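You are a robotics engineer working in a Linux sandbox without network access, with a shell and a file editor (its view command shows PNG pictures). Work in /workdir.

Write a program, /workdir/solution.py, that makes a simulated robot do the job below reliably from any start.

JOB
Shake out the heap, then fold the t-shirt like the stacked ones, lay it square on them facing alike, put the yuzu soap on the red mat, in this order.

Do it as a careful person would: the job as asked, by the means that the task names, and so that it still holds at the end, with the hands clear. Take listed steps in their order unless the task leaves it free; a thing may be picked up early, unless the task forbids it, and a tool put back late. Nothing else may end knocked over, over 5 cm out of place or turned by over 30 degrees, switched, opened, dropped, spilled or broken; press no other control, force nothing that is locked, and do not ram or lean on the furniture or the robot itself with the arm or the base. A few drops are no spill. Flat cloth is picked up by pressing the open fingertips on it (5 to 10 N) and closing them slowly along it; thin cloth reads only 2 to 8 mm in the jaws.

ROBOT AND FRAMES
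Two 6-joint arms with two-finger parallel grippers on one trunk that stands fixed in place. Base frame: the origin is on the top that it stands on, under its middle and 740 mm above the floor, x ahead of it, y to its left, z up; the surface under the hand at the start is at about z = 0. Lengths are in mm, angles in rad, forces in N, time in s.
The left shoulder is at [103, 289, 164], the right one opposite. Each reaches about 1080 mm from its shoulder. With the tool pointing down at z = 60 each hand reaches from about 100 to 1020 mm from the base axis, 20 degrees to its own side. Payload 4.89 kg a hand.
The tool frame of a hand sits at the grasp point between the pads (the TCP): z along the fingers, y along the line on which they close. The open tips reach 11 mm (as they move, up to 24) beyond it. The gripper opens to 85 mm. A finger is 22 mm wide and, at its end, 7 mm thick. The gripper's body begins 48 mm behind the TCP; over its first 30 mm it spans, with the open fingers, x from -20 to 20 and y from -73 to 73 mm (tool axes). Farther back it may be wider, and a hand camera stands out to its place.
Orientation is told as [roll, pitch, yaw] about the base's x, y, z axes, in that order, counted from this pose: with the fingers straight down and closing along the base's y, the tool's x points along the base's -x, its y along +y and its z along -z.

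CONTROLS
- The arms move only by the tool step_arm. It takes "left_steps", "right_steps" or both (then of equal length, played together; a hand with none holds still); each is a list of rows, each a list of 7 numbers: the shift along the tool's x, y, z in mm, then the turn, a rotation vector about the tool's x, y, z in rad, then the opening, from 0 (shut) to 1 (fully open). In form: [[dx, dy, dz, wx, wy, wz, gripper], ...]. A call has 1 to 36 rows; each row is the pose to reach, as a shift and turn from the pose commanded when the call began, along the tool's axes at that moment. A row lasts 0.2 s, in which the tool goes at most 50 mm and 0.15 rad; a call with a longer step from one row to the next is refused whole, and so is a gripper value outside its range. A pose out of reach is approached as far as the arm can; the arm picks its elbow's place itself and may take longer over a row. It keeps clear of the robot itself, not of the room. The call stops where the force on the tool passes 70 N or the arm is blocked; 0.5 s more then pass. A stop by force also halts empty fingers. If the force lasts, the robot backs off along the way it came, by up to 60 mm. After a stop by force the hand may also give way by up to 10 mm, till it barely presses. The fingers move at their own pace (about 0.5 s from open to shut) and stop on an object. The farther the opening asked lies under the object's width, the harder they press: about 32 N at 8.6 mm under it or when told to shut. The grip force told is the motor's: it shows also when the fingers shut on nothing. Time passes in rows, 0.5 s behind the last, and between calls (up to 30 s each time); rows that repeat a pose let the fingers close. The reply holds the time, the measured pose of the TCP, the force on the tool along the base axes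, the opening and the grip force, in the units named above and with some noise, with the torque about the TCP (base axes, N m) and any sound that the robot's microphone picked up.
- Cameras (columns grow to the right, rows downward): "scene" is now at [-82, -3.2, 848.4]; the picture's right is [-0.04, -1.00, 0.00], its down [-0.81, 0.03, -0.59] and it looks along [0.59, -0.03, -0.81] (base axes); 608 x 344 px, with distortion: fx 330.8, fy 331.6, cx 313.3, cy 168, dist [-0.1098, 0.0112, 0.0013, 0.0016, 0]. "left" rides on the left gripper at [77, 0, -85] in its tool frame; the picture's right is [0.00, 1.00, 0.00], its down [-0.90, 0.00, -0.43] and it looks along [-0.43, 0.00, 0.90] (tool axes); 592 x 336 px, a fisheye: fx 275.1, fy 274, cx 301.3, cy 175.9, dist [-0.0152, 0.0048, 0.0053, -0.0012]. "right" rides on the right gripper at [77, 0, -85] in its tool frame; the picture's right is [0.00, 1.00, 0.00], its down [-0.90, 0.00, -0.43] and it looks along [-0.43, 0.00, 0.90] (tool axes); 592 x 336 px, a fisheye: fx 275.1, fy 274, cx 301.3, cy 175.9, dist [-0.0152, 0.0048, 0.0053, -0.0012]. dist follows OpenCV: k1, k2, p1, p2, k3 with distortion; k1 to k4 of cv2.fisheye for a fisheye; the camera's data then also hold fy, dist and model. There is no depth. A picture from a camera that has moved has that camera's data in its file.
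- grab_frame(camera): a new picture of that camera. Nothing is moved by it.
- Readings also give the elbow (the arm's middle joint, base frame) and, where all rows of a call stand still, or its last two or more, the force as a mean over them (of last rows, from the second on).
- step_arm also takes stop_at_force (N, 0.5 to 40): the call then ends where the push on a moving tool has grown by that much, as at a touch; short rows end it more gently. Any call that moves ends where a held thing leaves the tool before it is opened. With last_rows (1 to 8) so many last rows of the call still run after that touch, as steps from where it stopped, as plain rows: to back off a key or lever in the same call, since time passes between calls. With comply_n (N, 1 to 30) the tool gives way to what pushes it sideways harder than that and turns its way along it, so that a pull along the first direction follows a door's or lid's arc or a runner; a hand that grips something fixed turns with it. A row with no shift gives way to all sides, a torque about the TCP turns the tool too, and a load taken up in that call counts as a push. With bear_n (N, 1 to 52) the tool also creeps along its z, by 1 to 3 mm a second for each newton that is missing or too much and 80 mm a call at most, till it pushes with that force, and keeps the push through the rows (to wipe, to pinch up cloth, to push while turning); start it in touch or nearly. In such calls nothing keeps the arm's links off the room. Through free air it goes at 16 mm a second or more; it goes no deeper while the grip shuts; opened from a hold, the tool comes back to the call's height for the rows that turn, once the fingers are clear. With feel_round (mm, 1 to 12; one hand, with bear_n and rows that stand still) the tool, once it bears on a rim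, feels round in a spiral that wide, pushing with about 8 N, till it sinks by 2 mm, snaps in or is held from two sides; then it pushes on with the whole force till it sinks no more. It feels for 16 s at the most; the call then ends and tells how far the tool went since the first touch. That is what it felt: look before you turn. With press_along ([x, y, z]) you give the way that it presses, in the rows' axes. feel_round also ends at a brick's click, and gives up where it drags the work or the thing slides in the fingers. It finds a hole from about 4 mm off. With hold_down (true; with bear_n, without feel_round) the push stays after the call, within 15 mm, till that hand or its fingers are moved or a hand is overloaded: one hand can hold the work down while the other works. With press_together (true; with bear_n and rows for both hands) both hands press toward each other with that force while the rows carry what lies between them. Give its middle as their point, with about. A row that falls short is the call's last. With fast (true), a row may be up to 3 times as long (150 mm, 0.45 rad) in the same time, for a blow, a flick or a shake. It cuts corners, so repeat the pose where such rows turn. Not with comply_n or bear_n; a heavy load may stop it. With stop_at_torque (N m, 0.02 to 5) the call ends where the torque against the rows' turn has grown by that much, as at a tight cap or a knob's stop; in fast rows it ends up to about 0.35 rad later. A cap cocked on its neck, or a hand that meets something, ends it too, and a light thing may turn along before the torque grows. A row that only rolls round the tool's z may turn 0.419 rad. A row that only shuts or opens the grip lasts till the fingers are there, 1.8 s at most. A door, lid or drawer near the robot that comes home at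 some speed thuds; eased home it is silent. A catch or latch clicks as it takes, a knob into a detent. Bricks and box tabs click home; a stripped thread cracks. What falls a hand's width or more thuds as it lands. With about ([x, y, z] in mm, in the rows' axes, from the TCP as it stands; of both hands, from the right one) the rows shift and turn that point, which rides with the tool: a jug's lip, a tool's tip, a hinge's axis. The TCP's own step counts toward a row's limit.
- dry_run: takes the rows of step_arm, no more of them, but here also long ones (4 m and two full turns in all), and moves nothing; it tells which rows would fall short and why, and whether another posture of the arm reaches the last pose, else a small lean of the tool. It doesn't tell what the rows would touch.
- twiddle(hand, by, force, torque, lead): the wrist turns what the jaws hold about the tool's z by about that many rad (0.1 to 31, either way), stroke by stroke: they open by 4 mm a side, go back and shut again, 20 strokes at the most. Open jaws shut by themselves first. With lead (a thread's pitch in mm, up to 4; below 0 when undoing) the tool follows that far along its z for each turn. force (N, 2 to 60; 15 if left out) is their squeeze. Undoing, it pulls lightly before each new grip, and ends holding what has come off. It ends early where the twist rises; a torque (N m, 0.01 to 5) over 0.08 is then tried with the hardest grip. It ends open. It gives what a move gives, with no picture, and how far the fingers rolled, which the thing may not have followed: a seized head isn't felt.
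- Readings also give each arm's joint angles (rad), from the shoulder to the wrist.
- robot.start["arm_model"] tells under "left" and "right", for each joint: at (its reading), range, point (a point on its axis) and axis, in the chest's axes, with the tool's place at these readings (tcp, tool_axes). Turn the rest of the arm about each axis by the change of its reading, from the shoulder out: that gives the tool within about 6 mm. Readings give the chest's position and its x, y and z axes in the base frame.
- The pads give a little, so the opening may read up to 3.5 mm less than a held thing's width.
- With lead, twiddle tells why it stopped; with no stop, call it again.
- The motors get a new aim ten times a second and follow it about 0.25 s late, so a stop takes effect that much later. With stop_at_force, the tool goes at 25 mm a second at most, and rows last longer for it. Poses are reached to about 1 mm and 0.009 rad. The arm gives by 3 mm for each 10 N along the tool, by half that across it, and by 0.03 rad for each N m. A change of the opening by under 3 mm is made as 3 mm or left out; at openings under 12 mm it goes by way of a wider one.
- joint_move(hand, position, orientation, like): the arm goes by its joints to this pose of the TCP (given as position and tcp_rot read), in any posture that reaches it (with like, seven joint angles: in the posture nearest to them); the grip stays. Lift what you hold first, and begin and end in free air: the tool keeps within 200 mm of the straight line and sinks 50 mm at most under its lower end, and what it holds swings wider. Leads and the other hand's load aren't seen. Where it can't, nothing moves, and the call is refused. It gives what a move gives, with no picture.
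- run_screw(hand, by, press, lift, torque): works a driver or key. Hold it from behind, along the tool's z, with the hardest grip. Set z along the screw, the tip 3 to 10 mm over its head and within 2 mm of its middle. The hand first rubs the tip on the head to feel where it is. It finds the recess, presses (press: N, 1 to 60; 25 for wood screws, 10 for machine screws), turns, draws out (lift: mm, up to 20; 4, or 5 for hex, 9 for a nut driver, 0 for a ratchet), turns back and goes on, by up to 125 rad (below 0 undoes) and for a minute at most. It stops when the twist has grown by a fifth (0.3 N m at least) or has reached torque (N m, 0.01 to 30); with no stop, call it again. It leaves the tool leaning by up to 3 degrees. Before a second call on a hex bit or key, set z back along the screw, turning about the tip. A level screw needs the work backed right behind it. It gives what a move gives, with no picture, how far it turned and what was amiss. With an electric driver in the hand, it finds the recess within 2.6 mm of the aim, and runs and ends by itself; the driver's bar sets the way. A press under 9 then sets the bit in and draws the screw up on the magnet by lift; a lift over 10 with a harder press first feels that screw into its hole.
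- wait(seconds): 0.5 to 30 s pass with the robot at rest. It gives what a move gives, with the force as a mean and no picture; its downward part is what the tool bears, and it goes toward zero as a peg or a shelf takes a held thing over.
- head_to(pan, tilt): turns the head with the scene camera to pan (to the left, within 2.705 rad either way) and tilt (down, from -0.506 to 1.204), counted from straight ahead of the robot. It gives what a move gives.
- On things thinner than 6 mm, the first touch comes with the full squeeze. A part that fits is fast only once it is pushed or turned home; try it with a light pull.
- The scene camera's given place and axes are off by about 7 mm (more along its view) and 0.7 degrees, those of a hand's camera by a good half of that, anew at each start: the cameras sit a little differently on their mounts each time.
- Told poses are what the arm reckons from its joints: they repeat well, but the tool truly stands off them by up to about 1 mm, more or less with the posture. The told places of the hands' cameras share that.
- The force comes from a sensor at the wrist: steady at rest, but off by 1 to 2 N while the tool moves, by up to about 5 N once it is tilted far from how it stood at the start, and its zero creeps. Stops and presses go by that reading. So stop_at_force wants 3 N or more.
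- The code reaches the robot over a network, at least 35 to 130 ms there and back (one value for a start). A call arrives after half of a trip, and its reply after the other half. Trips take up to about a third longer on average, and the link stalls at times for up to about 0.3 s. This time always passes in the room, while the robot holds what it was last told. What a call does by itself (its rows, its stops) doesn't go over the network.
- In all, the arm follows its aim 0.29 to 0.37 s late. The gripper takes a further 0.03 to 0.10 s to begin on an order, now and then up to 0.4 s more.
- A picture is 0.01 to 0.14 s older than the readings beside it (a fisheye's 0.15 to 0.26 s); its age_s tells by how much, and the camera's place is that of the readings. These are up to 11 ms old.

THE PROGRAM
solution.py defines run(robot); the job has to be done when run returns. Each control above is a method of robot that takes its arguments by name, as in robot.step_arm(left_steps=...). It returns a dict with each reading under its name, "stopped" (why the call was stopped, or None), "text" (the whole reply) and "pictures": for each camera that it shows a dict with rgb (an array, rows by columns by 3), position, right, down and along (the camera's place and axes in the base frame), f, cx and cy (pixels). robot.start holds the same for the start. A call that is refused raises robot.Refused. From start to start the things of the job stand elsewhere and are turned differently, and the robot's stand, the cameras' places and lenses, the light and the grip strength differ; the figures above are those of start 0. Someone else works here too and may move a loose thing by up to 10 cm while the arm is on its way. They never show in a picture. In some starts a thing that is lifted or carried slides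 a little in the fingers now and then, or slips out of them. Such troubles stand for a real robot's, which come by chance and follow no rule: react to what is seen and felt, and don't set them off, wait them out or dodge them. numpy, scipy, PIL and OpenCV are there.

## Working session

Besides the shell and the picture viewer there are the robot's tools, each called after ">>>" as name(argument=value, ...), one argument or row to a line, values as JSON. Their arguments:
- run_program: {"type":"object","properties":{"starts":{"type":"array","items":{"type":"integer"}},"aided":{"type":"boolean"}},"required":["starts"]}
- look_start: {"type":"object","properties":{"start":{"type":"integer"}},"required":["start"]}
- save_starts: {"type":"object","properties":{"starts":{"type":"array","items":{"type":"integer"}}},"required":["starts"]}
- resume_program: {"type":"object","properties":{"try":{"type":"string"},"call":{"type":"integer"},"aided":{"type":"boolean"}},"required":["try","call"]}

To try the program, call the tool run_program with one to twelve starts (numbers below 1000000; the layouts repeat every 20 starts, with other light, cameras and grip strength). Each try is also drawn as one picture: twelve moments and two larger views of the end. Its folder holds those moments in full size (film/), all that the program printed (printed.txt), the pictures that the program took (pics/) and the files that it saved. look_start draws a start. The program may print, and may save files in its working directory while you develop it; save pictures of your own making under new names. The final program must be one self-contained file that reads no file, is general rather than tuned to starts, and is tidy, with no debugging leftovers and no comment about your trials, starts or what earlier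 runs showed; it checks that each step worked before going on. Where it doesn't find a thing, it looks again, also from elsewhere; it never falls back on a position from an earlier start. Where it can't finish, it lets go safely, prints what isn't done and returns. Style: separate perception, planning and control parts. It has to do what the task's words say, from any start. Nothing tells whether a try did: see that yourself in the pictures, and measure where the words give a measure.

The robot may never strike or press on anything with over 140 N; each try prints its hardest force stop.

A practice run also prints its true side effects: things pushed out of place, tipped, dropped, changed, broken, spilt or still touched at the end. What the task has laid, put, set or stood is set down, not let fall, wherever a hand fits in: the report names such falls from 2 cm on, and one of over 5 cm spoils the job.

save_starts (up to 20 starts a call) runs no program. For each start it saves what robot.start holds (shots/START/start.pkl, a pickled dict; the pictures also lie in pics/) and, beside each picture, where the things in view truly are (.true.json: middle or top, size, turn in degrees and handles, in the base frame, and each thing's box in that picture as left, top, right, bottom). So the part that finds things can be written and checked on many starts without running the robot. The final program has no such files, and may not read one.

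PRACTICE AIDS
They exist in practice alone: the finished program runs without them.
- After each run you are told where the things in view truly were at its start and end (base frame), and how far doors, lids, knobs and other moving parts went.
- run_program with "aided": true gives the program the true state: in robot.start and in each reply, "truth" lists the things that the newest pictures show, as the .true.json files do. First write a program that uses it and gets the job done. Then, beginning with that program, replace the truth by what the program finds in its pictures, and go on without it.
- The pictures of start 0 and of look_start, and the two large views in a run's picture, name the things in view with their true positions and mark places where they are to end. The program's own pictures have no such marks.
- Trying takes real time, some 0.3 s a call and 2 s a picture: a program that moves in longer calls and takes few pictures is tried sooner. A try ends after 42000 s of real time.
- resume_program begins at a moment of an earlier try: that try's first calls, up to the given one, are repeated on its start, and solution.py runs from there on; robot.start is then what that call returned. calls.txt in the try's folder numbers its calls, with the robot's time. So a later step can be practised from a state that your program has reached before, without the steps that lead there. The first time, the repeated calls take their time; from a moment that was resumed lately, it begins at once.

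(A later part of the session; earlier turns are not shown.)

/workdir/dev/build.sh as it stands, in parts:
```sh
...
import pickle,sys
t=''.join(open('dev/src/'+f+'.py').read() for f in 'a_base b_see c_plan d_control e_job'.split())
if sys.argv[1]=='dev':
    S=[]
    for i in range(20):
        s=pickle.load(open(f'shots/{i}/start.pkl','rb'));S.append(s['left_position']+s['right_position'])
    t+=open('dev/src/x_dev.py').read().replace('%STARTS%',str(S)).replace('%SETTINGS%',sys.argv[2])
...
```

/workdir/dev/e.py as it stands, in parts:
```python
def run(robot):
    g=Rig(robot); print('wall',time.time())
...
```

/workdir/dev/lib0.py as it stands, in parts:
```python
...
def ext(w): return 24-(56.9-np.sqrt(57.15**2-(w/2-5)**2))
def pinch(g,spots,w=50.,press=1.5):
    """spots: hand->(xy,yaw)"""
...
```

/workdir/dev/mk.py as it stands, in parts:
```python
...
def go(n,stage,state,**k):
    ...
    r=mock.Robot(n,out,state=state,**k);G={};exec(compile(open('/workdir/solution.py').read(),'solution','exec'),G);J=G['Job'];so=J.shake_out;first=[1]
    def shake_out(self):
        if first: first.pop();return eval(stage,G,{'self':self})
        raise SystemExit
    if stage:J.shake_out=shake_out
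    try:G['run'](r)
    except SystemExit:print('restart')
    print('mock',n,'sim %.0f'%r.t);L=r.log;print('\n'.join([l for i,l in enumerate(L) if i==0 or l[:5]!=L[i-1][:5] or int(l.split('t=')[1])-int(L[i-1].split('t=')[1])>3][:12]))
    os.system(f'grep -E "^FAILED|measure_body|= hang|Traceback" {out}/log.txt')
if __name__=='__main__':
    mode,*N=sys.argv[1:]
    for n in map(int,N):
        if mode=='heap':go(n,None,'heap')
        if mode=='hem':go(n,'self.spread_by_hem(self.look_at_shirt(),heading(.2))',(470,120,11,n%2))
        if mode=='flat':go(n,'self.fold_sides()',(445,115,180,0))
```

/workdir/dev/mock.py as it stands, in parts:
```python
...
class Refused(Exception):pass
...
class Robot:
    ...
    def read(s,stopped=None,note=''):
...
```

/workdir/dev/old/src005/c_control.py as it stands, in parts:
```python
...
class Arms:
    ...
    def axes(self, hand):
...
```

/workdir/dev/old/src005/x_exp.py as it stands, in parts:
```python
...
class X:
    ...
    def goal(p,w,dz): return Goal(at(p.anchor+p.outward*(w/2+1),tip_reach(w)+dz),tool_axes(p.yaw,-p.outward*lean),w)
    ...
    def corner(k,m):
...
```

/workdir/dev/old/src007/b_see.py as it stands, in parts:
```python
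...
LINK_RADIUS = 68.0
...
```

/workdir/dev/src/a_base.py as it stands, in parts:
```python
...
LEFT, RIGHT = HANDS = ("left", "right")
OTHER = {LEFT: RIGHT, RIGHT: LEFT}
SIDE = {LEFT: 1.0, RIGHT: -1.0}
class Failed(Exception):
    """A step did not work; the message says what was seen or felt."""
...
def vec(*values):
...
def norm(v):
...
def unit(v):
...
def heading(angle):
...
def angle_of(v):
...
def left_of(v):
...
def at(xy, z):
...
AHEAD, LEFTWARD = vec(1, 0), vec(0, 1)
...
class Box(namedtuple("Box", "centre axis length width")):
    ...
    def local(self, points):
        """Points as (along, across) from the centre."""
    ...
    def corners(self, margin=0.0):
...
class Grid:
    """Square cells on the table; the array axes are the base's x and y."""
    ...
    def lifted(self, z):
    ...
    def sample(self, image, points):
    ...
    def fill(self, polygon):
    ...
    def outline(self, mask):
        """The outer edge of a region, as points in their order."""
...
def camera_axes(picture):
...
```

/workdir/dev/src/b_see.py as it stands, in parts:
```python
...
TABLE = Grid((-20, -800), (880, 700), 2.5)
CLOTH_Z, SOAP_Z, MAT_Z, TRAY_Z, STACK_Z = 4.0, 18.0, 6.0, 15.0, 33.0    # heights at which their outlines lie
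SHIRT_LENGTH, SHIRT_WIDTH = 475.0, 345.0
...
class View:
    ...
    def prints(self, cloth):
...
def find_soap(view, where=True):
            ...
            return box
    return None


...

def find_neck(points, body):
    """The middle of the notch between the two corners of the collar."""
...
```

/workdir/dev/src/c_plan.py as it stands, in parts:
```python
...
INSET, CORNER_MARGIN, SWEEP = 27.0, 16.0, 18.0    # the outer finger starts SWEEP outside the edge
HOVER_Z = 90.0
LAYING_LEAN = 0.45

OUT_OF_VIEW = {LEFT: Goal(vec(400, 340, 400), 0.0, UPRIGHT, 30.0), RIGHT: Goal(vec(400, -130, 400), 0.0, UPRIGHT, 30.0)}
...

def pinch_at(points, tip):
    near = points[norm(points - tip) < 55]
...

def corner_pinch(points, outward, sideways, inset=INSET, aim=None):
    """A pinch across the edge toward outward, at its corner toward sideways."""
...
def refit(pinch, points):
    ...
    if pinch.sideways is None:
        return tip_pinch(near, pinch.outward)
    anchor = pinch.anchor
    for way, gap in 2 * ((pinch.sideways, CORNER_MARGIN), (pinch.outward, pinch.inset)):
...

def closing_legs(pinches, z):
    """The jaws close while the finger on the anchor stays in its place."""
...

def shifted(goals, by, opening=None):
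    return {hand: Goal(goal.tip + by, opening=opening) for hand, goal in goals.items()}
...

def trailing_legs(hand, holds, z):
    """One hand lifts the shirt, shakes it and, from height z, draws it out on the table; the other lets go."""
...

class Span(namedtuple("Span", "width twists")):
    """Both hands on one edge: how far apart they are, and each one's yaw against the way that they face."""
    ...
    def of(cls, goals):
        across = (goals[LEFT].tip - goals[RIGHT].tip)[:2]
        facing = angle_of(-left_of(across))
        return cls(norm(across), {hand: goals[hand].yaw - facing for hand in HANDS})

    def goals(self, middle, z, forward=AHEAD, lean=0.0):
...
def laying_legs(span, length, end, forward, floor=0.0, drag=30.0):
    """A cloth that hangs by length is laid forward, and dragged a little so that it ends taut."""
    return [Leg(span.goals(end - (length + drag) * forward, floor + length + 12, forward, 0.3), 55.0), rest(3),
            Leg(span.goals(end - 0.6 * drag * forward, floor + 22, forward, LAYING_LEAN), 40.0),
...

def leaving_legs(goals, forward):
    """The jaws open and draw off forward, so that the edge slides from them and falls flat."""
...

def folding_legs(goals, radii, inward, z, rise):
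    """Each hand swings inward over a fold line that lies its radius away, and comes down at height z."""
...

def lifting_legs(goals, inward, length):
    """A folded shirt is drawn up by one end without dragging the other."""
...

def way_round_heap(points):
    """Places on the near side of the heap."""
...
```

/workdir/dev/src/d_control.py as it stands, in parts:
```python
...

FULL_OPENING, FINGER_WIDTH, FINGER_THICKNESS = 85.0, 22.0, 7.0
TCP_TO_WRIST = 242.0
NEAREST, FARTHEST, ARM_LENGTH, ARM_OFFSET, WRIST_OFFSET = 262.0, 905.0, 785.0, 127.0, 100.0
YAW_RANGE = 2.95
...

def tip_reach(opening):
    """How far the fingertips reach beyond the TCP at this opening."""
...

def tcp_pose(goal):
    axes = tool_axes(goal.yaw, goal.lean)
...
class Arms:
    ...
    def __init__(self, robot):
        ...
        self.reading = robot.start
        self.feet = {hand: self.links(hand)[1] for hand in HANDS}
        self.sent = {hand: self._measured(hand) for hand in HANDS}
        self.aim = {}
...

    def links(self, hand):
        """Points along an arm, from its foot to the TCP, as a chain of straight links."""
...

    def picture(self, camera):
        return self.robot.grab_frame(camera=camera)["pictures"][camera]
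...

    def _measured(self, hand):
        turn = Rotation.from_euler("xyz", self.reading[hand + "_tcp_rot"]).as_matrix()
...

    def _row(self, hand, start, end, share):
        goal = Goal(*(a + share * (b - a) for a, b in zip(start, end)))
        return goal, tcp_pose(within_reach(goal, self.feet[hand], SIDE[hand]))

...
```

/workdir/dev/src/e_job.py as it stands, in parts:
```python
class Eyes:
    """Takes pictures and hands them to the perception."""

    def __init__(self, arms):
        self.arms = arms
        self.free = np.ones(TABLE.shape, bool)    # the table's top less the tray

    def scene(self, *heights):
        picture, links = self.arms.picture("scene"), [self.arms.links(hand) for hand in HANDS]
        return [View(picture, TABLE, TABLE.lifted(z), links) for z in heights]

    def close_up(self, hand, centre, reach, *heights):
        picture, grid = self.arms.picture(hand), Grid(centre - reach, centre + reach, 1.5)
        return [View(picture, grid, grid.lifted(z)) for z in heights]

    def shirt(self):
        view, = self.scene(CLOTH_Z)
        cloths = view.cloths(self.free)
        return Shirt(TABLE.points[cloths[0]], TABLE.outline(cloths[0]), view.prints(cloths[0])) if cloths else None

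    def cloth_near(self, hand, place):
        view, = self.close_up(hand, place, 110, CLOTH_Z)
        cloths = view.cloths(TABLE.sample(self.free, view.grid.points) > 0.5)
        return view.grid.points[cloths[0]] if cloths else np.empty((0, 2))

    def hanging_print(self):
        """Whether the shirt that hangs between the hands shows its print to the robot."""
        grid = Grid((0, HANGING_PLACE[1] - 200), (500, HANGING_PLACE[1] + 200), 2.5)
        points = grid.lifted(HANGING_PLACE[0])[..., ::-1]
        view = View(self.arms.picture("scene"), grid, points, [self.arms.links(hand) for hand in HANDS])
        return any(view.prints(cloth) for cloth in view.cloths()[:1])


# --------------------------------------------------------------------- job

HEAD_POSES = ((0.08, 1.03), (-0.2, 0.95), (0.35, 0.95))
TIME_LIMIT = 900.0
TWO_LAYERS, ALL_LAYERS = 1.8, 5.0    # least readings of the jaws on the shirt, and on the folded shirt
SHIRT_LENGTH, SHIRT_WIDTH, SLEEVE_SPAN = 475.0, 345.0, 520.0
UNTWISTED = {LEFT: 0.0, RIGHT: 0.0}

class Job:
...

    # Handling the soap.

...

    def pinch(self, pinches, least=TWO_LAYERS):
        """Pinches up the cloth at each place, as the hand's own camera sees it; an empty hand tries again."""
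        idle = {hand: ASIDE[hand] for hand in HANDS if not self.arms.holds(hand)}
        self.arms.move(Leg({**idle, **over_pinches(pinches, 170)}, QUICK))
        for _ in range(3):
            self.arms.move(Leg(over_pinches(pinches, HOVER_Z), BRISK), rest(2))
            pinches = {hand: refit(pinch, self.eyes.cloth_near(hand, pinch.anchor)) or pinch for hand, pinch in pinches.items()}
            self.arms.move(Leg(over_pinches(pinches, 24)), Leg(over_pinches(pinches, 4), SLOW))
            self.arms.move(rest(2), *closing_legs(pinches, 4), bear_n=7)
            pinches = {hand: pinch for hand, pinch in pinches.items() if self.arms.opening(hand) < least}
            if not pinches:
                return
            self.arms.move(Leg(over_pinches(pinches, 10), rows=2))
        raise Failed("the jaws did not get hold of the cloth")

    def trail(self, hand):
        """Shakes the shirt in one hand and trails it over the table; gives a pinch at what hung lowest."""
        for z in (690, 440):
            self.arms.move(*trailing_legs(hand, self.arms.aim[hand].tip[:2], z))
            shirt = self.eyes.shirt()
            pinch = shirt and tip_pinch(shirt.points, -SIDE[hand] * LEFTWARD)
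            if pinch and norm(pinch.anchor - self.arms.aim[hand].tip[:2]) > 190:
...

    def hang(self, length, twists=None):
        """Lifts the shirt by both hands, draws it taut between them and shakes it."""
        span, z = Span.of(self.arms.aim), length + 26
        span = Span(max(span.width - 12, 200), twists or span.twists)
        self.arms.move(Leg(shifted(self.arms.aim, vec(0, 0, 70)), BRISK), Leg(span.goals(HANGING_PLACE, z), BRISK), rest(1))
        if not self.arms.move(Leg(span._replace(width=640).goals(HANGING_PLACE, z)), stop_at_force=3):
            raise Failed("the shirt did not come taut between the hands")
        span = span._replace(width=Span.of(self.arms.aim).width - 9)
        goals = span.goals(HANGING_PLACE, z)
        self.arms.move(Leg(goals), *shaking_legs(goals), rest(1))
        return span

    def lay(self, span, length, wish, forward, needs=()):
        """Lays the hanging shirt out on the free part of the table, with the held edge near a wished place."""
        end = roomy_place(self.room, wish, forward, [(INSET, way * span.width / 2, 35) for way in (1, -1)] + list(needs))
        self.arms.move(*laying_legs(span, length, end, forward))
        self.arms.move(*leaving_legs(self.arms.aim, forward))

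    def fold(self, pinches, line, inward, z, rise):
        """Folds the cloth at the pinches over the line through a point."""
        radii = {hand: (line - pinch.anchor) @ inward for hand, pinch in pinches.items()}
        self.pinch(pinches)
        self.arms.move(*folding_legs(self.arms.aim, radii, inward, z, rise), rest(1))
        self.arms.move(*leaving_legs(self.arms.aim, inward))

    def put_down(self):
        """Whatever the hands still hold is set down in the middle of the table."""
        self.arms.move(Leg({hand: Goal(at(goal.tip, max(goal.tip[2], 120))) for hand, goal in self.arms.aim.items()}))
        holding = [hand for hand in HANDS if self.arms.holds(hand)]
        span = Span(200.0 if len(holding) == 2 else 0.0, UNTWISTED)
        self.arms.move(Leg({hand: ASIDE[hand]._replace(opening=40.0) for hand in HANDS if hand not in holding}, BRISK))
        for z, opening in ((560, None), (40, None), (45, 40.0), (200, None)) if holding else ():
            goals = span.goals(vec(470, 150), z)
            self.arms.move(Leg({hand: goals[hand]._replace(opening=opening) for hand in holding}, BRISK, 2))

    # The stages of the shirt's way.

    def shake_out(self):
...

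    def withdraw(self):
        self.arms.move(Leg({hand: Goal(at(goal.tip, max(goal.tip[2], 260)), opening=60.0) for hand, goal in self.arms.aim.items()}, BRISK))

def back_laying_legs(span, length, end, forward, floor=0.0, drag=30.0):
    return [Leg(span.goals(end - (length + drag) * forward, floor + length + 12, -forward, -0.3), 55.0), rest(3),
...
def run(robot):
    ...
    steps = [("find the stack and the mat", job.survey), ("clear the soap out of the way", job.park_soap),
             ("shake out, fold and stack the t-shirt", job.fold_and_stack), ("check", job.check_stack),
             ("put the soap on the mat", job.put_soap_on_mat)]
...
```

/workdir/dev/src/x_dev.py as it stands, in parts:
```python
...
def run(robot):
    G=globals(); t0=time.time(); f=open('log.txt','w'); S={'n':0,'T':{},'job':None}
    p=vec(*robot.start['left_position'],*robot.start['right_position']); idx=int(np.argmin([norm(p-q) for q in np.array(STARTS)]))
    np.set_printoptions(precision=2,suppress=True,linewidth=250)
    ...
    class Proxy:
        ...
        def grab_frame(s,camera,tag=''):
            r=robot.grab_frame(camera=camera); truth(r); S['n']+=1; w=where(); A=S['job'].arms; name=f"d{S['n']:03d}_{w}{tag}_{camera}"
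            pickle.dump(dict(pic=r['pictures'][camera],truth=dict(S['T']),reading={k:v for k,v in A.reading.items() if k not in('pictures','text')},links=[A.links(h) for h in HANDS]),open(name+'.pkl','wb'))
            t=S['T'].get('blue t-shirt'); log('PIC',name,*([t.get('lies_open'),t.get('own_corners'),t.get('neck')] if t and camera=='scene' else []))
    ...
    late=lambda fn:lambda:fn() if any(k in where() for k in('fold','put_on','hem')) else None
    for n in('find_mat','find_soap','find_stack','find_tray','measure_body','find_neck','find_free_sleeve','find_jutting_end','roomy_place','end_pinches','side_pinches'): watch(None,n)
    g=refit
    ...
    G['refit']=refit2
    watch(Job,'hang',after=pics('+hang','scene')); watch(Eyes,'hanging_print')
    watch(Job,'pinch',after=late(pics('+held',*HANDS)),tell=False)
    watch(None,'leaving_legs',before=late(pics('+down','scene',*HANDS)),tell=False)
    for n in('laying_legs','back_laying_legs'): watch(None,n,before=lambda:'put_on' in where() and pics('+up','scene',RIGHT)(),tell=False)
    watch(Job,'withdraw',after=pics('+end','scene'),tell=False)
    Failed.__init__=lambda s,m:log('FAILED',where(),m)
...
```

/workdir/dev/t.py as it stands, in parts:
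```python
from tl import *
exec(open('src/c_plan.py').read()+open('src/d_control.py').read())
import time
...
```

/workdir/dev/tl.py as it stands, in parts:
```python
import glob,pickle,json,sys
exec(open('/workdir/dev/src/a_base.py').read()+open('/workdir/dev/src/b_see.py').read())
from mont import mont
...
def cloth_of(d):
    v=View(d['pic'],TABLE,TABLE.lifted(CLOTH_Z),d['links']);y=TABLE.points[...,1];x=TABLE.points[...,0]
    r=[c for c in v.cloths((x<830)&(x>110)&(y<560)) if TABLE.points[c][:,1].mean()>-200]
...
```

```bash
cd /workdir/dev; cat > ed.py <<'P'
def sub(f,a,b):
    f='/workdir/dev/src/'+f+'.py';t=open(f).read(); assert t.count(a)==1,(f,a,t.count(a)); open(f,'w').write(t.replace(a,b))
def cut(f,a,b,new):
    f='/workdir/dev/src/'+f+'.py';t=open(f).read(); assert t.count(a)==1,(f,a,t.count(a)); i=t.index(a); j=t.index(b,i); open(f,'w').write(t[:i]+new+t[j:])
P
python3 - <<'P'
from ed import *
sub('c_plan','''HOVER_Z = 90.0
LAYING_LEAN = 0.45
''','''CARRYING_INSET = 47.0    # deep enough to catch the shoulders together with the hem
HOVER_Z, PILE_Z = 90.0, 46.0
SCOOPING_LEAN, HANGING_LEAN, LAYING_LEAN = 0.3, 0.3, 0.45
PRESS, PRESS_GIVE = 7.0, 2.0    # the force with which a finger pins cloth, and how far the arm gives under it
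''')
cut('c_plan','def pinch_at','def corner_pinch','''def pinch_near(shirt, place):
    """A pinch at the sharpest end of the outline around a place."""
    distances = norm(shirt.outline - place)
    tip = most_jutting(shirt.outline[distances < distances.min() + 35], shirt.points, 50)
    near = shirt.points[norm(shirt.points - tip) < 55]
    return tip_pinch(near, unit(tip - near.mean(0)))


def middle_pinch(points):
    return Pinch(points[norm(points - points.mean(0)).argmin()], LEFTWARD, None, INSET)


def lie_free(corners, clearance):
    """Whether both hands can take two corners at once without catching the shirt's other layer."""
    return (abs(corners[0].place[1] - corners[1].place[1]) > 220
            and all(corner.clearance > clearance or corner.from_crease < 60 for corner in corners))


def freest_corner(lay):
    """A sleeve if one can be had, else the corner that lies farthest from the other layer."""
    sleeves = [corner for corner in lay.sleeves if corner.clearance > 35]
    return max(sleeves or lay.sleeves + lay.hem, key=lambda corner: corner.clearance)


''')
sub('c_plan','''        return tip_pinch(near, pinch.outward)
    anchor''','''        fitted = tip_pinch(near, pinch.outward)
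        return fitted if (fitted.anchor - pinch.anchor) @ pinch.outward < 36 else None
    anchor''')
cut('c_plan','def closing_legs','def shifted','''def closing_legs(pinches, depths, most_leans):
    """The jaws close while the finger on the anchor stays in its place, on cloth of that depth.

    The hand leans to keep the other finger down on the table, where it gathers the lowest layer too.
    """
    def scooping(hand, goal):
        slope = (depths[hand] - 0.7) / max(goal.opening, depths[hand] + FINGER_THICKNESS + 2)
        lean = max(min(slope, most_leans[hand]), 0.0)
        z = depths[hand] - PRESS_GIVE - (goal.opening + FINGER_THICKNESS) * np.sin(lean)
        return goal._replace(tip=at(goal.tip, z), lean=-lean * pinches[hand].outward)

    return [Leg({hand: scooping(hand, goal) for hand, goal in over_pinches(pinches, 0, open_by).items()})
            for open_by in (1, *np.linspace(1, 0, 8))]


''')
sub('c_plan','floor + length + 12, forward, 0.3)','floor + length + 12, forward, HANGING_LEAN)')
cut('c_plan','def leaving_legs','def folding_legs','''def leaving_legs(goals, forward, inset):
    """The jaws open and draw off forward, so that the edge slides from them and falls flat."""
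    def drawn_off(by, rise, lean):
        return {hand: Goal(goal.tip + at(by * forward, rise), lean=-lean * forward) for hand, goal in goals.items()}

    return [Leg(shifted(goals, at(10 * forward, 0), 30.0), rows=2),
            Leg(drawn_off(inset + SWEEP, 14, HANGING_LEAN), 18.0), Leg(drawn_off(inset + 8, 110, 0), BRISK)]


''')
sub('c_plan','''class Span(namedtuple''','''def facing_of(goals):
    """The angle of the way that two hands face when they stand side by side."""
    return angle_of(left_of(goals[RIGHT].tip - goals[LEFT].tip))


class Span(namedtuple''')
sub('c_plan','''        across = (goals[LEFT].tip - goals[RIGHT].tip)[:2]
        facing = angle_of(-left_of(across))
        return cls(norm(across), {hand: goals[hand].yaw - facing for hand in HANDS})
''','''        return cls(norm((goals[LEFT].tip - goals[RIGHT].tip)[:2]), {hand: goals[hand].yaw - facing_of(goals) for hand in HANDS})
''')
cut('c_plan','def lifting_legs','def way_round_heap','''def stacking_legs(goals, axis, stack, forward):
    """A folded shirt is drawn up by its collar end without dragging the other end, carried over and laid on the stack."""
    span, length = Span.of(goals), stack.length - CARRYING_INSET
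    end = stack.point(stack.length / 2 - CARRYING_INSET)
    lifting = [Leg(shifted(goals, length * at(-axis * share, share ** 0.8)), 35.0) for share in (0.1, 0.4, 0.7, 1.0)]
    return [*lifting, Leg(shifted(goals, at(-axis * length, length + 75))),
            Leg(span.goals(end - length * forward, length + 80, forward, HANGING_LEAN)),
            *laying_legs(span, length, end, forward, PILE_Z, 15.0)]


''')
sub('d_control','FULL_OPENING, FINGER_WIDTH, FINGER_THICKNESS = 85.0, 22.0, 7.0\nTCP_TO_WRIST = 242.0\n','TCP_TO_WRIST, LINK_RADIUS, FINGER_RADIUS = 242.0, 68.0, 15.0\n')
cut('d_control','def tip_reach','def tcp_pose','')
sub('d_control','self.feet = {hand: self.links(hand)[1] for hand in HANDS}','self.feet = {hand: self._joints(hand)[0] for hand in HANDS}')
cut('d_control','    def links(self','    def picture','''    def pose(self, hand):
        """The TCP's measured position and the tool's axes."""
        turn = Rotation.from_euler("xyz", self.reading[hand + "_tcp_rot"]).as_matrix()
        return vec(*self.reading[hand + "_position"]), turn @ tool_axes()

    def tip_height(self, hand):
        return self.aim[hand].tip[2] + (self.pose(hand)[0] - tcp_pose(self.reachable(hand, self.aim[hand]))[0])[2]

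    def reachable(self, hand, goal):
        return within_reach(goal, self.feet[hand], SIDE[hand])

    def arm_links(self, hand):
        """An arm from its foot to the TCP, as round links."""
        foot, shoulder, _, elbow, wrist, knuckle, _ = self._joints(hand)
        inward, (position, axes) = shoulder - foot, self.pose(hand)
        chain = [at(foot, 0), foot, foot + 1.15 * inward, shoulder, elbow + inward, elbow, wrist, knuckle,
                 position - TCP_TO_WRIST * axes[:, 2], position]
        return [(start, end, LINK_RADIUS) for start, end in zip(chain, chain[1:])]

    def finger_links(self, hand):
        (position, axes), half, reach = self.pose(hand), self.opening(hand) / 2, tip_reach(self.opening(hand))
        return [(position + axes @ vec(0, side * (half + 5), reach - 6), position + axes @ vec(0, side * (half + 16), reach - 50),
                 FINGER_RADIUS) for side in (1, -1)]

''')
cut('d_control','    def _measured','    def _row','''    def _joints(self, hand):
        """A point on each joint's axis, from the foot to the wrist."""
        model = self.robot.start["arm_model"][hand]
        turn, shift = np.eye(3), vec(*self.reading["chest position"])
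        points = []
        for point, axis, zero, now in zip(model["point"], model["axis"], model["at"], self.reading[hand + "_joint angles"]):
            points.append(turn @ point + shift)
            step = Rotation.from_rotvec(turn @ axis * (now - zero)).as_matrix()
            turn, shift = step @ turn, step @ (shift - points[-1]) + points[-1]
        return points

''')
sub('d_control','tcp_pose(within_reach(goal, self.feet[hand], SIDE[hand]))','tcp_pose(self.reachable(hand, goal))')
f='src/d_control.py';t=open(f).read().replace('self._measured(','self.pose(');open(f,'w').write(t)

cut('e_job','class Eyes','    # Handling the soap','''class Eyes:
    """Takes pictures, corrects the cameras' told places, and hands the pictures to the perception."""

    def __init__(self, arms):
        self.arms = arms
        self.free = np.ones(TABLE.shape, bool)    # the table's top less the tray
        self.scene_error = np.zeros(3)
        self.errors = {hand: camera_error(arms.picture(hand), *arms.pose(hand), arms.opening(hand)) for hand in HANDS}

    def scene(self, *heights):
        return self._views("scene", TABLE, map(TABLE.lifted, heights))

    def close_up(self, hand, centre, reach, *heights):
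        grid = Grid(centre - reach, centre + reach, 1.5)
        return self._views(hand, grid, map(grid.lifted, heights))

    def shirt(self):
        view, = self.scene(CLOTH_Z)
        cloths = view.cloths(self.free)
        return Shirt(TABLE.points[cloths[0]], TABLE.outline(cloths[0]), view.prints(cloths[0])) if cloths else None

    def cloth_near(self, hand, place):
        view, = self.close_up(hand, place, 110, CLOTH_Z)
        cloths = view.cloths(TABLE.sample(self.free, view.grid.points) > 0.5, in_shade=True)
        return view.grid.points[np.any(cloths, 0)] if cloths else np.empty((0, 2))

    def hanging_print(self):
        """Whether the shirt that hangs between the hands shows its print to the robot."""
        grid = Grid((0, HANGING_PLACE[1] - 200), (500, HANGING_PLACE[1] + 200), 2.5)
        view, = self._views("scene", grid, [grid.lifted(HANGING_PLACE[0])[..., ::-1]])
        return any(view.prints(cloth) for cloth in view.cloths()[:1])

    def _views(self, camera, grid, layers):
        picture = self.arms.picture(camera)
        if camera in HANDS:
            error, links = self.errors[camera] @ camera_axes(picture), self.arms.finger_links(camera)
        else:
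            error, links = self.scene_error, self.arms.arm_links(LEFT) + self.arms.arm_links(RIGHT)
        picture = {**picture, "position": picture["position"] + error}
        return [View(picture, grid, points, links) for points in layers]


# --------------------------------------------------------------------- job

HEAD_POSES = ((0.08, 1.03), (-0.2, 0.95), (0.35, 0.95))
TIME_LIMIT, MOST_SHAKES, MOST_HANGS = 1200.0, 10, 7
TWO_LAYERS, ALL_LAYERS = 1.8, 5.5    # least readings of the jaws on the shirt, and on the folded shirt
FOLD_TOLERANCE, PILE_TOLERANCE = 45.0, 40.0
FOLD_BULGE = 8.0    # by this much two soft folds lie farther apart than their lines
UNTWISTED = {LEFT: 0.0, RIGHT: 0.0}


class Job:
    """The steps of the job. Each stage of the shirt's way checks how it lies, acts, and returns the next stage."""

    def __init__(self, robot):
        self.arms = Arms(robot)
        self.eyes = Eyes(self.arms)
        self.table = self.room = self.stack = self.emblem = self.mat = None
        self.shakes = self.hangs = self.flat_lays = 0

    # Looking.

    def survey(self):
        """Finds the table, the mat, the stack and the tray, and sets the scene camera right by the hand's view of the mat."""
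        self.arms.move(Leg(OUT_OF_VIEW, QUICK))
        for pose in HEAD_POSES:
            self.arms.turn_head(*pose)
            ground, mat_level, tray_level, stack_level = self.eyes.scene(0.0, MAT_Z, TRAY_Z, STACK_Z)
            table = find_table(ground)
            self.mat = mat = table is not None and find_mat(mat_level, table)
            self.stack, _ = mat and find_stack(stack_level, mat.centre) or (None, None)
            if self.stack:
                break
        else:
            raise Failed("the stack and the mat were not found")
        tray = find_tray(tray_level, self.stack, mat, table)
        self.stack, self.emblem = self.look_at_stack()
        error = self.mat.centre - mat.centre
        self.eyes.scene_error = at(error, 0) * (norm(error) < 45)
        self.table = TABLE.fill(TABLE.outline(table) + self.eyes.scene_error[:2])
        self.eyes.free = self.table & ~TABLE.fill(tray.corners(5) + error) & (TABLE.points[..., 0] > 110)
        self.room = ndimage.distance_transform_edt(self.eyes.free) * TABLE.cell

    def look_at_shirt(self):
        for goals, pose in zip((OUT_OF_VIEW, ASIDE, ASIDE), HEAD_POSES):
            self.arms.move(Leg(goals, QUICK), rest(1))
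            self.arms.turn_head(*pose)
            shirt = self.eyes.shirt()
            if shirt:
                return shirt
        raise Failed("the shirt was not found")

    def look_at_stack(self):
        """Measures the stack and the mat from above; tells where the top shirt's print lies."""
        for back, z in ((0, 390), (60, 430), (-40, 350)):
            above = Goal(at(self.stack.point(-back), z), angle_of(self.stack.axis), UPRIGHT, FULL_OPENING)
            self.arms.move(Leg({LEFT: OUT_OF_VIEW[LEFT], RIGHT: above}, BRISK), rest(2))
            stack_level, mat_level = self.eyes.close_up(RIGHT, self.stack.centre, 330, STACK_Z, MAT_Z)
            self.mat = find_mat(mat_level) or self.mat
            found = find_stack(stack_level, self.stack.centre)
            if found:
                return found
        raise Failed("no squarely folded shirt shows on top of the stack")

''')
cut('e_job','    def pinch(','    def trail','''    def pinch(self, pinches, least=TWO_LAYERS):
        """Pinches up the cloth at each place, as the hand's own camera sees it, and tells where the hands hold it."""
        idle = {hand: ASIDE[hand] for hand in HANDS if not self.arms.holds(hand)}
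        approach, held = Leg({**idle, **over_pinches(pinches, 170)}, QUICK), {}
        for _ in range(3):
            self.arms.move(approach, Leg(over_pinches(pinches, HOVER_Z), BRISK), rest(2))
            pinches = {hand: refit(pinch, self.eyes.cloth_near(hand, pinch.anchor)) or pinch for hand, pinch in pinches.items()}
            down = over_pinches(pinches, 1.5)
            self.arms.move(Leg(over_pinches(pinches, 24)), Leg(down, CREEP), rest(1))
            depths = {hand: self.arms.tip_height(hand) for hand in pinches}
            leans = {hand: -self.arms.reachable(hand, down[hand]._replace(lean=-SCOOPING_LEAN * pinch.outward)).lean @ pinch.outward
                     for hand, pinch in pinches.items()}
            self.arms.move(*closing_legs(pinches, depths, leans), bear_n=PRESS)
            held.update(pinches)
            pinches = {hand: pinch for hand, pinch in pinches.items() if self.arms.opening(hand) < least}
            if not pinches:
                return held
            approach = Leg(over_pinches(pinches, 10), rows=3)
        raise Failed("the jaws did not get hold of the cloth")

''')
cut('e_job','    def hang(','    def put_down','''    def hang(self, length, twists=None):
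        """Lifts the shirt by both hands, draws it taut between them and shakes it."""
        self.hangs += 1
        if self.hangs > MOST_HANGS:
            raise Failed("the shirt does not come flat")
        span, z = Span.of(self.arms.aim), length + 26
        span = Span(max(span.width - 12, 200), twists or span.twists)
        self.arms.move(Leg(shifted(self.arms.aim, vec(0, 0, 70)), BRISK), Leg(span.goals(HANGING_PLACE, z), BRISK), rest(1))
        if not self.arms.move(Leg(span._replace(width=640).goals(HANGING_PLACE, z)), stop_at_force=3):
            raise Failed("the shirt did not come taut between the hands")
        span = span._replace(width=Span.of(self.arms.aim).width - 9)
        goals = span.goals(HANGING_PLACE, z)
        self.arms.move(Leg(goals), *shaking_legs(goals), rest(1))
        return span

    def let_go(self, forward, inset=INSET):
        """Leaves the edge that the hands have put down; where they can't draw off, they rise straight up."""
        try:
            self.arms.move(*leaving_legs(self.arms.aim, forward, inset))
        except Failed:
            self.arms.move(Leg(shifted(self.arms.aim, 0, 30.0)), Leg(shifted(self.arms.aim, vec(0, 0, 110))))

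    def lay(self, span, length, wish, forward=AHEAD, needs=()):
        """Lays the hanging shirt out on the free part of the table, with the held edge near a wished place."""
        end = roomy_place(self.room, wish, forward, [(INSET, way * span.width / 2, 35) for way in (1, -1)] + list(needs))
        self.arms.move(*laying_legs(span, length, end, forward))
        self.let_go(forward)

    def fold(self, pinches, line, inward, z, rise, gauges=HANDS):
        """Folds the cloth at the pinches over the line through a point; the gauges' close looks set the line right."""
        held = self.pinch(pinches)
        line = line + np.mean([held[hand].anchor - pinches[hand].anchor for hand in gauges], 0)
        radii = {hand: (line - pinch.anchor) @ inward for hand, pinch in held.items()}
        self.arms.move(*folding_legs(self.arms.aim, radii, inward, z, rise), rest(1))
        self.let_go(inward)

''')
cut('e_job','    def shake_out','    def withdraw','''    def shake_out(self):
        """Takes the heap by a jutting end; every other time by its middle, which undoes tangles that an end does not."""
        self.shakes, self.hangs = self.shakes + 1, 0
        shirt = self.look_at_shirt()
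        end = pinch_near(shirt, most_jutting(shirt.outline, shirt.points, 95))
        return self.spread_across(end if self.shakes % 2 else middle_pinch(shirt.points), 2)

    def spread_across(self, pinch, regrasps):
        """The hands take turns at the shirt's lowest end, which brings them to two far corners, and lay it out."""
        hand = RIGHT if pinch.anchor[1] < LEFT_FROM else LEFT
        self.pinch({hand: pinch})
        for _ in range(regrasps):
            self.pinch({OTHER[hand]: self.trail(hand)})
            hand = OTHER[hand]
        self.lay(self.hang(340, UNTWISTED), 340, vec(655, 140))
        return self.spread_further

    def spread_further(self, forward=AHEAD):
        """Makes out how the shirt was laid, and goes on with the best corners that lie free."""
        shirt = self.look_at_shirt()
        lay = fit_lay(shirt, forward)
        if lay.match < 0.8:
            return self.shake_out
        if lie_free(lay.hem, 100):
            across = left_of(unit(lay.hem[0].place - lay.hem[1].place))
            return self.spread_by_hem(shirt, across * np.sign(across @ (lay.hem[0].place - shirt.points.mean(0))))
        if lie_free(lay.sleeves, 45):
            return self.spread_by_sleeves(shirt, lay.sleeves)
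        return self.spread_across(pinch_near(shirt, freest_corner(lay).place), 1)

    def spread_by_sleeves(self, shirt, sleeves):
        """Laid out by its sleeves, the shirt shows both corners of its hem."""
        forward = heading(0.2)
        self.pinch(share_out([pinch_near(shirt, sleeve.place) for sleeve in sleeves]))
        self.lay(self.hang(370, UNTWISTED), 370, vec(660, 140), forward, [(-370, -SHIRT_WIDTH / 2, 40)])
        return lambda: self.spread_further(forward)

    def spread_by_hem(self, shirt, outward, left_way=LEFTWARD):
        """Lays the shirt flat on its front with the collar toward the robot, after a half turn if it needs one."""
        self.pinch(end_pinches(shirt.points, outward, left_way=left_way))
        length = SHIRT_LENGTH - 12
        span = self.hang(length)
        if span.width < 1.1 * SHIRT_WIDTH and self.eyes.hanging_print():
            self.arms.move(*turning_legs(span, length))
            self.let_go(-LEFTWARD)
            return lambda: self.spread_by_hem(self.look_at_shirt(), -LEFTWARD, -AHEAD)
        self.lay(span, length, vec(660, 85), needs=[(-355, -262, 22), (0, -SHIRT_WIDTH / 2, 40)])
        return self.fold_sides

    def fold_sides(self):
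        """Folds both sides in, sleeves and all, to the width of the stacked shirts."""
        self.flat_lays += 1
        shirt = self.look_at_shirt()
        body = find_flat_body(shirt, 14 + 3 * self.flat_lays)
        if not body:
            return self.spread_further
        left, width = -left_of(body.axis), self.stack.width - FOLD_BULGE
        middle = body.point(0, body.local(find_neck(shirt.points, body))[1] / 2)
        self.fold(side_pinches(shirt.points, body.axis, left), middle + left * width / 2, -left, 12, 0.78, [RIGHT])
        shirt = self.look_at_shirt()
        edge = np.median(extent(shirt.points, middle, left, np.linspace(-190, 190, 11)))
        if not abs(edge - width / 2) < FOLD_TOLERANCE:
            raise Failed("the first side did not fold over")
        self.fold(side_pinches(shirt.points, body.axis, -left), middle + left * (edge - width), left, 15, 0.78, [LEFT])
        return lambda: self.fold_in_half(body.axis)

    def fold_in_half(self, axis):
        """Folds the collar end over onto the hem, which brings the collar and the print on top."""
        shirt = self.look_at_shirt()
        strip, unevenness = measure_body(shirt.points, axis, np.linspace(40, 400, 13))
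        if not strip or max(abs(strip.width - self.stack.width), unevenness) > FOLD_TOLERANCE:
            raise Failed("the second side did not fold over")
        self.fold(end_pinches(shirt.points, strip.axis, 30.0), strip.point(-10), -strip.axis, 20, 0.6)
        return lambda: self.put_on_stack(-strip.axis)

    def put_on_stack(self, axis):
        """Carries the folded shirt by two corners and lays it on the stack, collar on collar."""
        self.stack, self.emblem = self.look_at_stack()
        shirt = self.look_at_shirt()
        packet, unevenness = measure_body(shirt.points, axis)
        if not packet or not shirt.prints or max(abs(packet.length - self.stack.length), unevenness) > FOLD_TOLERANCE:
            raise Failed("the shirt did not fold in half")
        self.pinch(end_pinches(shirt.points, packet.axis, CARRYING_INSET), ALL_LAYERS)
        forward = heading(angle_of(self.stack.axis) + facing_of(self.arms.aim) - angle_of(packet.axis))
        self.arms.move(*stacking_legs(self.arms.aim, packet.axis, self.stack, forward))
        self.let_go(forward, CARRYING_INSET)
        return self.check_pile

    def check_pile(self):
        """Done if the pile has kept its outline and shows a print where it did before; else the shirt comes off again."""
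        try:
            pile, emblem = self.look_at_stack()
        except Failed:
            return self.take_back
        overhang = (abs(self.stack.local(pile.corners())) - vec(self.stack.length, self.stack.width) / 2).max()
        return None if max(overhang, norm(emblem - self.emblem)) < PILE_TOLERANCE else self.take_back

    def take_back(self):
        """Plucks the shirt off the stack by its top layer, reaching no deeper than it must."""
        over = {RIGHT: Goal(at(self.stack.centre, 130), angle_of(self.stack.axis), UPRIGHT, 45.0)}
        for z in PILE_Z + vec(8, -2, -12, -20):
            self.arms.move(Leg(over, BRISK), Leg({RIGHT: Goal(at(self.stack.centre, z))}), rest(1),
                           Leg({RIGHT: Goal(opening=0.0)}, rows=6))
            if self.arms.holds(RIGHT):
                self.arms.move(Leg(shifted(over, vec(0, 0, 400))))
                break
        raise Failed("the shirt did not lie square on the stack")

    def fold_and_stack(self):
        stage, trouble = self.shake_out, "the shirt does not come flat"
        while stage:
            if stage == self.shake_out and (self.arms.time() > TIME_LIMIT or self.shakes >= MOST_SHAKES):
                raise Failed(trouble)
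            try:
                stage = stage()
            except Failed as reason:
                self.put_down()
                stage, trouble = self.shake_out, str(reason)

''')
cut('e_job','def back_laying_legs','def run(','')
sub('e_job',' ("check", job.check_stack),','')
sub('e_job','UNTWISTED = {','LEFT_FROM = 280.0    # beyond this y the left hand makes a first grip\nUNTWISTED = {')
sub('b_see','''            return None
        slope, offset''','''            return None, None
        slope, offset''')
sub('b_see','def find_neck','''def find_flat_body(shirt, tolerance):
    """The body's box if the shirt lies flat on its front, collar toward the robot, with both sleeves out."""
    body, unevenness = measure_body(shirt.points, -AHEAD)
    if not body or shirt.prints or max(SHIRT_LENGTH - body.length, abs(SHIRT_WIDTH - body.width), unevenness) > tolerance:
        return None
    along, across = body.local(shirt.points).T
    return body if min(across[along > 0].max(), -across[along > 0].min()) > body.width / 2 + 42 - tolerance else None


def find_neck''')
P
python3 - <<'P'
import sys;sys.path.insert(0,'/workdir/dev')
from ed import *
sub('x_dev',"idx=int(np.argmin([norm(p-q) for q in np.array(STARTS)]))","idx=min(STARTS,key=lambda k:norm(p-STARTS[k]))")
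sub('x_dev',"w=where(); A=S['job'].arms; name=f\"d{S['n']:03d}_{w}{tag}_{camera}\"\n","""w=where(); A=S['job'].arms; name=f"d{S['n']:03d}_{w}{tag}_{camera}"; E=getattr(S['job'],'eyes',None); pic=dict(r['pictures'][camera]); err=np.zeros(3)
            if E: err=E.scene_error if camera=='scene' else E.errors[camera]@camera_axes(pic); pic['position']=pic['position']+err
""")
sub('x_dev',"dict(pic=r['pictures'][camera],truth","dict(pic=pic,err=err,stack=S['job'].stack and tuple(S['job'].stack) if E else None,truth")
sub('x_dev',"links=[A.links(h) for h in HANDS]","links2=A.arm_links(LEFT)+A.arm_links(RIGHT) if camera=='scene' else A.finger_links(camera)")
sub('x_dev',"'find_free_sleeve','find_jutting_end',","'fit_lay','camera_error','find_flat_body','pinch_near',")
sub('x_dev',"watch(Eyes,'hanging_print')","watch(Eyes,'hanging_print'); watch(Arms,'tip_height')")
cut('x_dev',"    for n in('laying_legs'","    watch(Job,'withdraw'","""    mv=Arms.move
    def move(self,*legs,**k):
        if self.time()>G.get('HARD_LIMIT',1e9) and 'soap' not in where() and 'withdraw' not in where() and not any(k in where() for k in('fold_','put_on','check','take_back')): raise robot.Refused('dev time limit')
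        if len(legs)==10 and where()=='put_on_stack' and G.get('PEEK',1):
            mv(self,*legs[:8]); pics('+up','scene',*HANDS)(); legs=legs[8:]
        return mv(self,*legs,**k)
    Arms.move=move
    watch(Job,'put_down',after=pics('+put','scene'),tell=False)
""")
sub('x_dev',"watch(Job,'withdraw',after=pics('+end','scene'),tell=False)","watch(Job,'withdraw',after=pics('+end','scene',RIGHT),tell=False)")
P
cd /workdir/dev; sed -i "s/    S=\[\]/    S={};import os/; s/for i in range(20):/for i in sorted(map(int,os.listdir('shots'))):/; s/S.append(s\['left_position'\]+s\['right_position'\])/S[i]=s['left_position']+s['right_position']/" build.sh; cat build.sh; ls ../shots
sed -i "s/v=View(d\['pic'\],TABLE,TABLE.lifted(CLOTH_Z),d\['links'\])/v=View(d['pic'],TABLE,TABLE.lifted(CLOTH_Z),links_of(d))/" tl.py; cat >> tl.py <<'P'
def links_of(d): return d['links2'] if 'links2' in d else [(a,b,68.) for c in d.get('links',[]) for a,b in zip(c,c[1:])]
P
sed -i "s/self.spread_by_hem(self.look_at_shirt(),heading(.2))/self.spread_by_hem(self.look_at_shirt(),-heading(.2))/" mk.py
sh build.sh dev 'dict(HARD_LIMIT=400)'; (timeout 560 python3 mk.py hem 13 > m0.txt 2>&1 &) ; timeout 560 python3 mk.py flat 14 8 > m1.txt 2>&1; sleep 45; cat m0.txt m1.txt
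```

```text
# build.sh final | build.sh dev 'dict(...)'
cd /workdir
python3 - "$@" <<'P'
import pickle,sys
t=''.join(open('dev/src/'+f+'.py').read() for f in 'a_base b_see c_plan d_control e_job'.split())
if sys.argv[1]=='dev':
    S={};import os
    for i in sorted(map(int,os.listdir('shots'))):
        s=pickle.load(open(f'shots/{i}/start.pkl','rb'));S[i]=s['left_position']+s['right_position']
    t+=open('dev/src/x_dev.py').read().replace('%STARTS%',str(S)).replace('%SETTINGS%',sys.argv[2])
open('solution.py','w').write(t)
P
0
1
10
11
12
13
14
15
16
17
18
19
2
3
4
5
6
7
8
9
FAILED park_soap.move_soap.take_soap the jaws did not close on the soap
= hang (321.92 {l:-1.55 r:1.59})
= hanging_print False
= measure_body (([452.79  96.95] [-1.   -0.01] 464.47 350.04) 5.00)
= measure_body (([451.43 102.  ] [-1.   -0.07] 465.92 185.59) 72.84)
FAILED fold_in_half the second side did not fold over
restart
mock 13 sim 94

= measure_body (([432.49 101.69] [-1. -0.] 465.07 350.00) 2.50)
= measure_body (([433.76  83.98] [-1.    0.03] 465.49 197.64) 42.48)
= measure_body (([577.47  52.44] [ 0.98 -0.21] 230.45 266.28) 22.52)
FAILED take_back the shirt did not lie square on the stack
= measure_body (([452.18 124.41] [-1.    0.01] 465.33 352.51) 2.52)
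= measure_body (([449.76  95.19] [-0.99  0.12] 469.43 247.14) 123.41)
FAILED fold_in_half the second side did not fold over
restart
mock 14 sim 115
CLEARANCE 2 {'left': [308.0, -306.0, 280.0], 'right': [223.0, -522.0, 280.0]} t=90
restart
mock 8 sim 64
```

>>> save_starts(
  starts=[20,21,22,23,24,25,26,27,28,29,30,31,32,33,34,35,36,37,38,39],
)

```text
shots/20: start.pkl, pics/000_scene.true.json, pics/000_right.true.json, pics/000_left.true.json
shots/21: start.pkl, pics/000_scene.true.json, pics/000_right.true.json, pics/000_left.true.json
shots/22: start.pkl, pics/000_scene.true.json, pics/000_right.true.json, pics/000_left.true.json
shots/23: start.pkl, pics/000_scene.true.json, pics/000_right.true.json, pics/000_left.true.json
shots/24: start.pkl, pics/000_scene.true.json, pics/000_right.true.json, pics/000_left.true.json
shots/25: start.pkl, pics/000_scene.true.json, pics/000_right.true.json, pics/000_left.true.json
shots/26: start.pkl, pics/000_scene.true.json, pics/000_right.true.json, pics/000_left.true.json
shots/27: start.pkl, pics/000_scene.true.json, pics/000_right.true.json, pics/000_left.true.json
shots/28: start.pkl, pics/000_scene.true.json, pics/000_right.true.json, pics/000_left.true.json
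shots/29: start.pkl, pics/000_scene.true.json, pics/000_right.true.json, pics/000_left.true.json
shots/30: start.pkl, pics/000_scene.true.json, pics/000_right.true.json, pics/000_left.true.json
shots/31: start.pkl, pics/000_scene.true.json, pics/000_right.true.json, pics/000_left.true.json
shots/32: start.pkl, pics/000_scene.true.json, pics/000_right.true.json, pics/000_left.true.json
shots/33: start.pkl, pics/000_scene.true.json, pics/000_right.true.json, pics/000_left.true.json
shots/34: start.pkl, pics/000_scene.true.json, pics/000_right.true.json, pics/000_left.true.json
shots/35: start.pkl, pics/000_scene.true.json, pics/000_right.true.json, pics/000_left.true.json
shots/36: start.pkl, pics/000_scene.true.json, pics/000_right.true.json, pics/000_left.true.json
shots/37: start.pkl, pics/000_scene.true.json, pics/000_right.true.json, pics/000_left.true.json
shots/38: start.pkl, pics/000_scene.true.json, pics/000_right.true.json, pics/000_left.true.json
shots/39: start.pkl, pics/000_scene.true.json, pics/000_right.true.json, pics/000_left.true.json
```

```bash
cd /workdir/dev; cat t8.py; grep -v "^  t=" mockout/8/log.txt | tail -32 | cut -c1-200; set -f; python3 pv.py a.png 6 0.7 plan:140:-300:740:420:1.5 '/workdir/dev/mockout/14/*scene' '/workdir/dev/mockout/8/*fold*scene'
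```

```text
import pickle,json,caps,numpy as np,itertools
exec(''.join(open(f'src/{f}.py').read() for f in 'a_base b_see c_plan d_control'.split()))
feet={LEFT:vec(60,420,164),RIGHT:vec(60,-420,164)}
for lean in(.45,.7):
 for var in(0,2):
  for tw in itertools.product((-1,1),(-1,1)):
    out=[]
    for i in range(20):
        T={t['name']:t for c in('scene','left','right') for t in json.load(open(f'/workdir/shots/{i}/pics/000_{c}.true.json'))['things']}
        m=T['red mat'];mu=heading(np.radians(m['yaw']));ax=left_of(mu);S=vec(*m['top'][:2])-178*mu
        sp=Span(183.,{LEFT:tw[0]*np.pi/2,RIGHT:tw[1]*np.pi/2});s=1 if var==0 else -1;w=99
        for a,z,l in((-135,265,.3),(-30,170,.4),(85,57,lean),(130,65,lean)):
            g=sp.goals(S+s*a*ax,z,ax,s*l)
            w=min(w,caps.clear({h:tcp_pose(within_reach(g[h]._replace(opening=0.),feet[h],SIDE[h])) for h in HANDS}))
        out.append(round(w))
    print(lean,var,tw,out)
= measure_body (([452.18 124.41] [-1.    0.01] 465.33 352.51) 2.52)
= find_flat_body ([452.18 124.41] [-1.    0.01] 465.33 352.51)
= find_neck [219.44 116.34]
= side_pinches {l:([308.48 360.55] [0.01 1.  ] [-1.    0.01] 27.00) r:([669.   273.01] [0.01 1.  ] [ 1.   -0.01] 27.00)}
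PIC d012_shake_out.<module>.fold_sides.fold.pinch_left
= refit [308.48 360.55] -> [-12.97  -6.48]
PIC d013_shake_out.<module>.fold_sides.fold.pinch_right
= refit [669.   273.01] -> [ 1.51 -9.56]
= tip_height 1.50
= tip_height 1.50
PIC d014_shake_out.<module>.fold_sides.fold+held_left
PIC d015_shake_out.<module>.fold_sides.fold+held_right
PIC d016_shake_out.<module>.fold_sides.fold.let_go+down_scene 0 [[685.0, 150.0, 0.0], [681.0, -58.0, 0.0], [305.0, -153.0, 0.0], [282.0, 103.0, 7.0]] [224.0, 116.0, 0.0]
PIC d017_shake_out.<module>.fold_sides.fold.let_go+down_left
PIC d018_shake_out.<module>.fold_sides.fold.let_go+down_right
PIC d019_shake_out.<module>.fold_sides.look_at_shirt_scene 0 [[682.0, 139.0, 0.0], [681.0, -58.0, 0.0], [305.0, -153.0, 0.0], [299.0, 127.0, 0.0]] [224.0, 116.0, 0.0]
= side_pinches {l:([669.   -25.51] [-0.01 -1.  ] [ 1.   -0.01] 27.00) r:([ 306.   -112.99] [-0.01 -1.  ] [-1.    0.01] 27.00)}
PIC d020_shake_out.<module>.fold_sides.fold.pinch_left
= refit [669.   -25.51] -> [-13.49  -5.02]
PIC d021_shake_out.<module>.fold_sides.fold.pinch_right
= refit [ 306.   -112.99] -> [-1.01 -1.99]
= tip_height 1.50
= tip_height 1.50
PIC d022_shake_out.<module>.fold_sides.fold+held_left
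PIC d023_shake_out.<module>.fold_sides.fold+held_right
PIC d024_shake_out.<module>.fold_sides.fold.let_go+down_scene 0 [[683.0, 140.0, 0.0], [656.0, -29.0, 32.0], [284.0, 68.0, 8.0], [299.0, 127.0, 0.0]] [224.0, 116.0, 0.0]
PIC d025_shake_out.<module>.fold_sides.fold.let_go+down_left
PIC d026_shake_out.<module>.fold_sides.fold.let_go+down_right
PIC d027_fold_in_half.look_at_shirt_scene 0 [[683.0, 140.0, 0.0], [679.0, -57.0, 0.0], [322.0, 64.0, 0.0], [299.0, 127.0, 0.0]] [224.0, 116.0, 0.0]
= measure_body (([449.76  95.19] [-0.99  0.12] 469.43 247.14) 123.41)
FAILED fold_in_half the second side did not fold over
PIC d028_+put_scene 0 [[683.0, 140.0, 0.0], [679.0, -57.0, 0.0], [322.0, 64.0, 0.0], [299.0, 127.0, 0.0]] [224.0, 116.0, 0.0]
```

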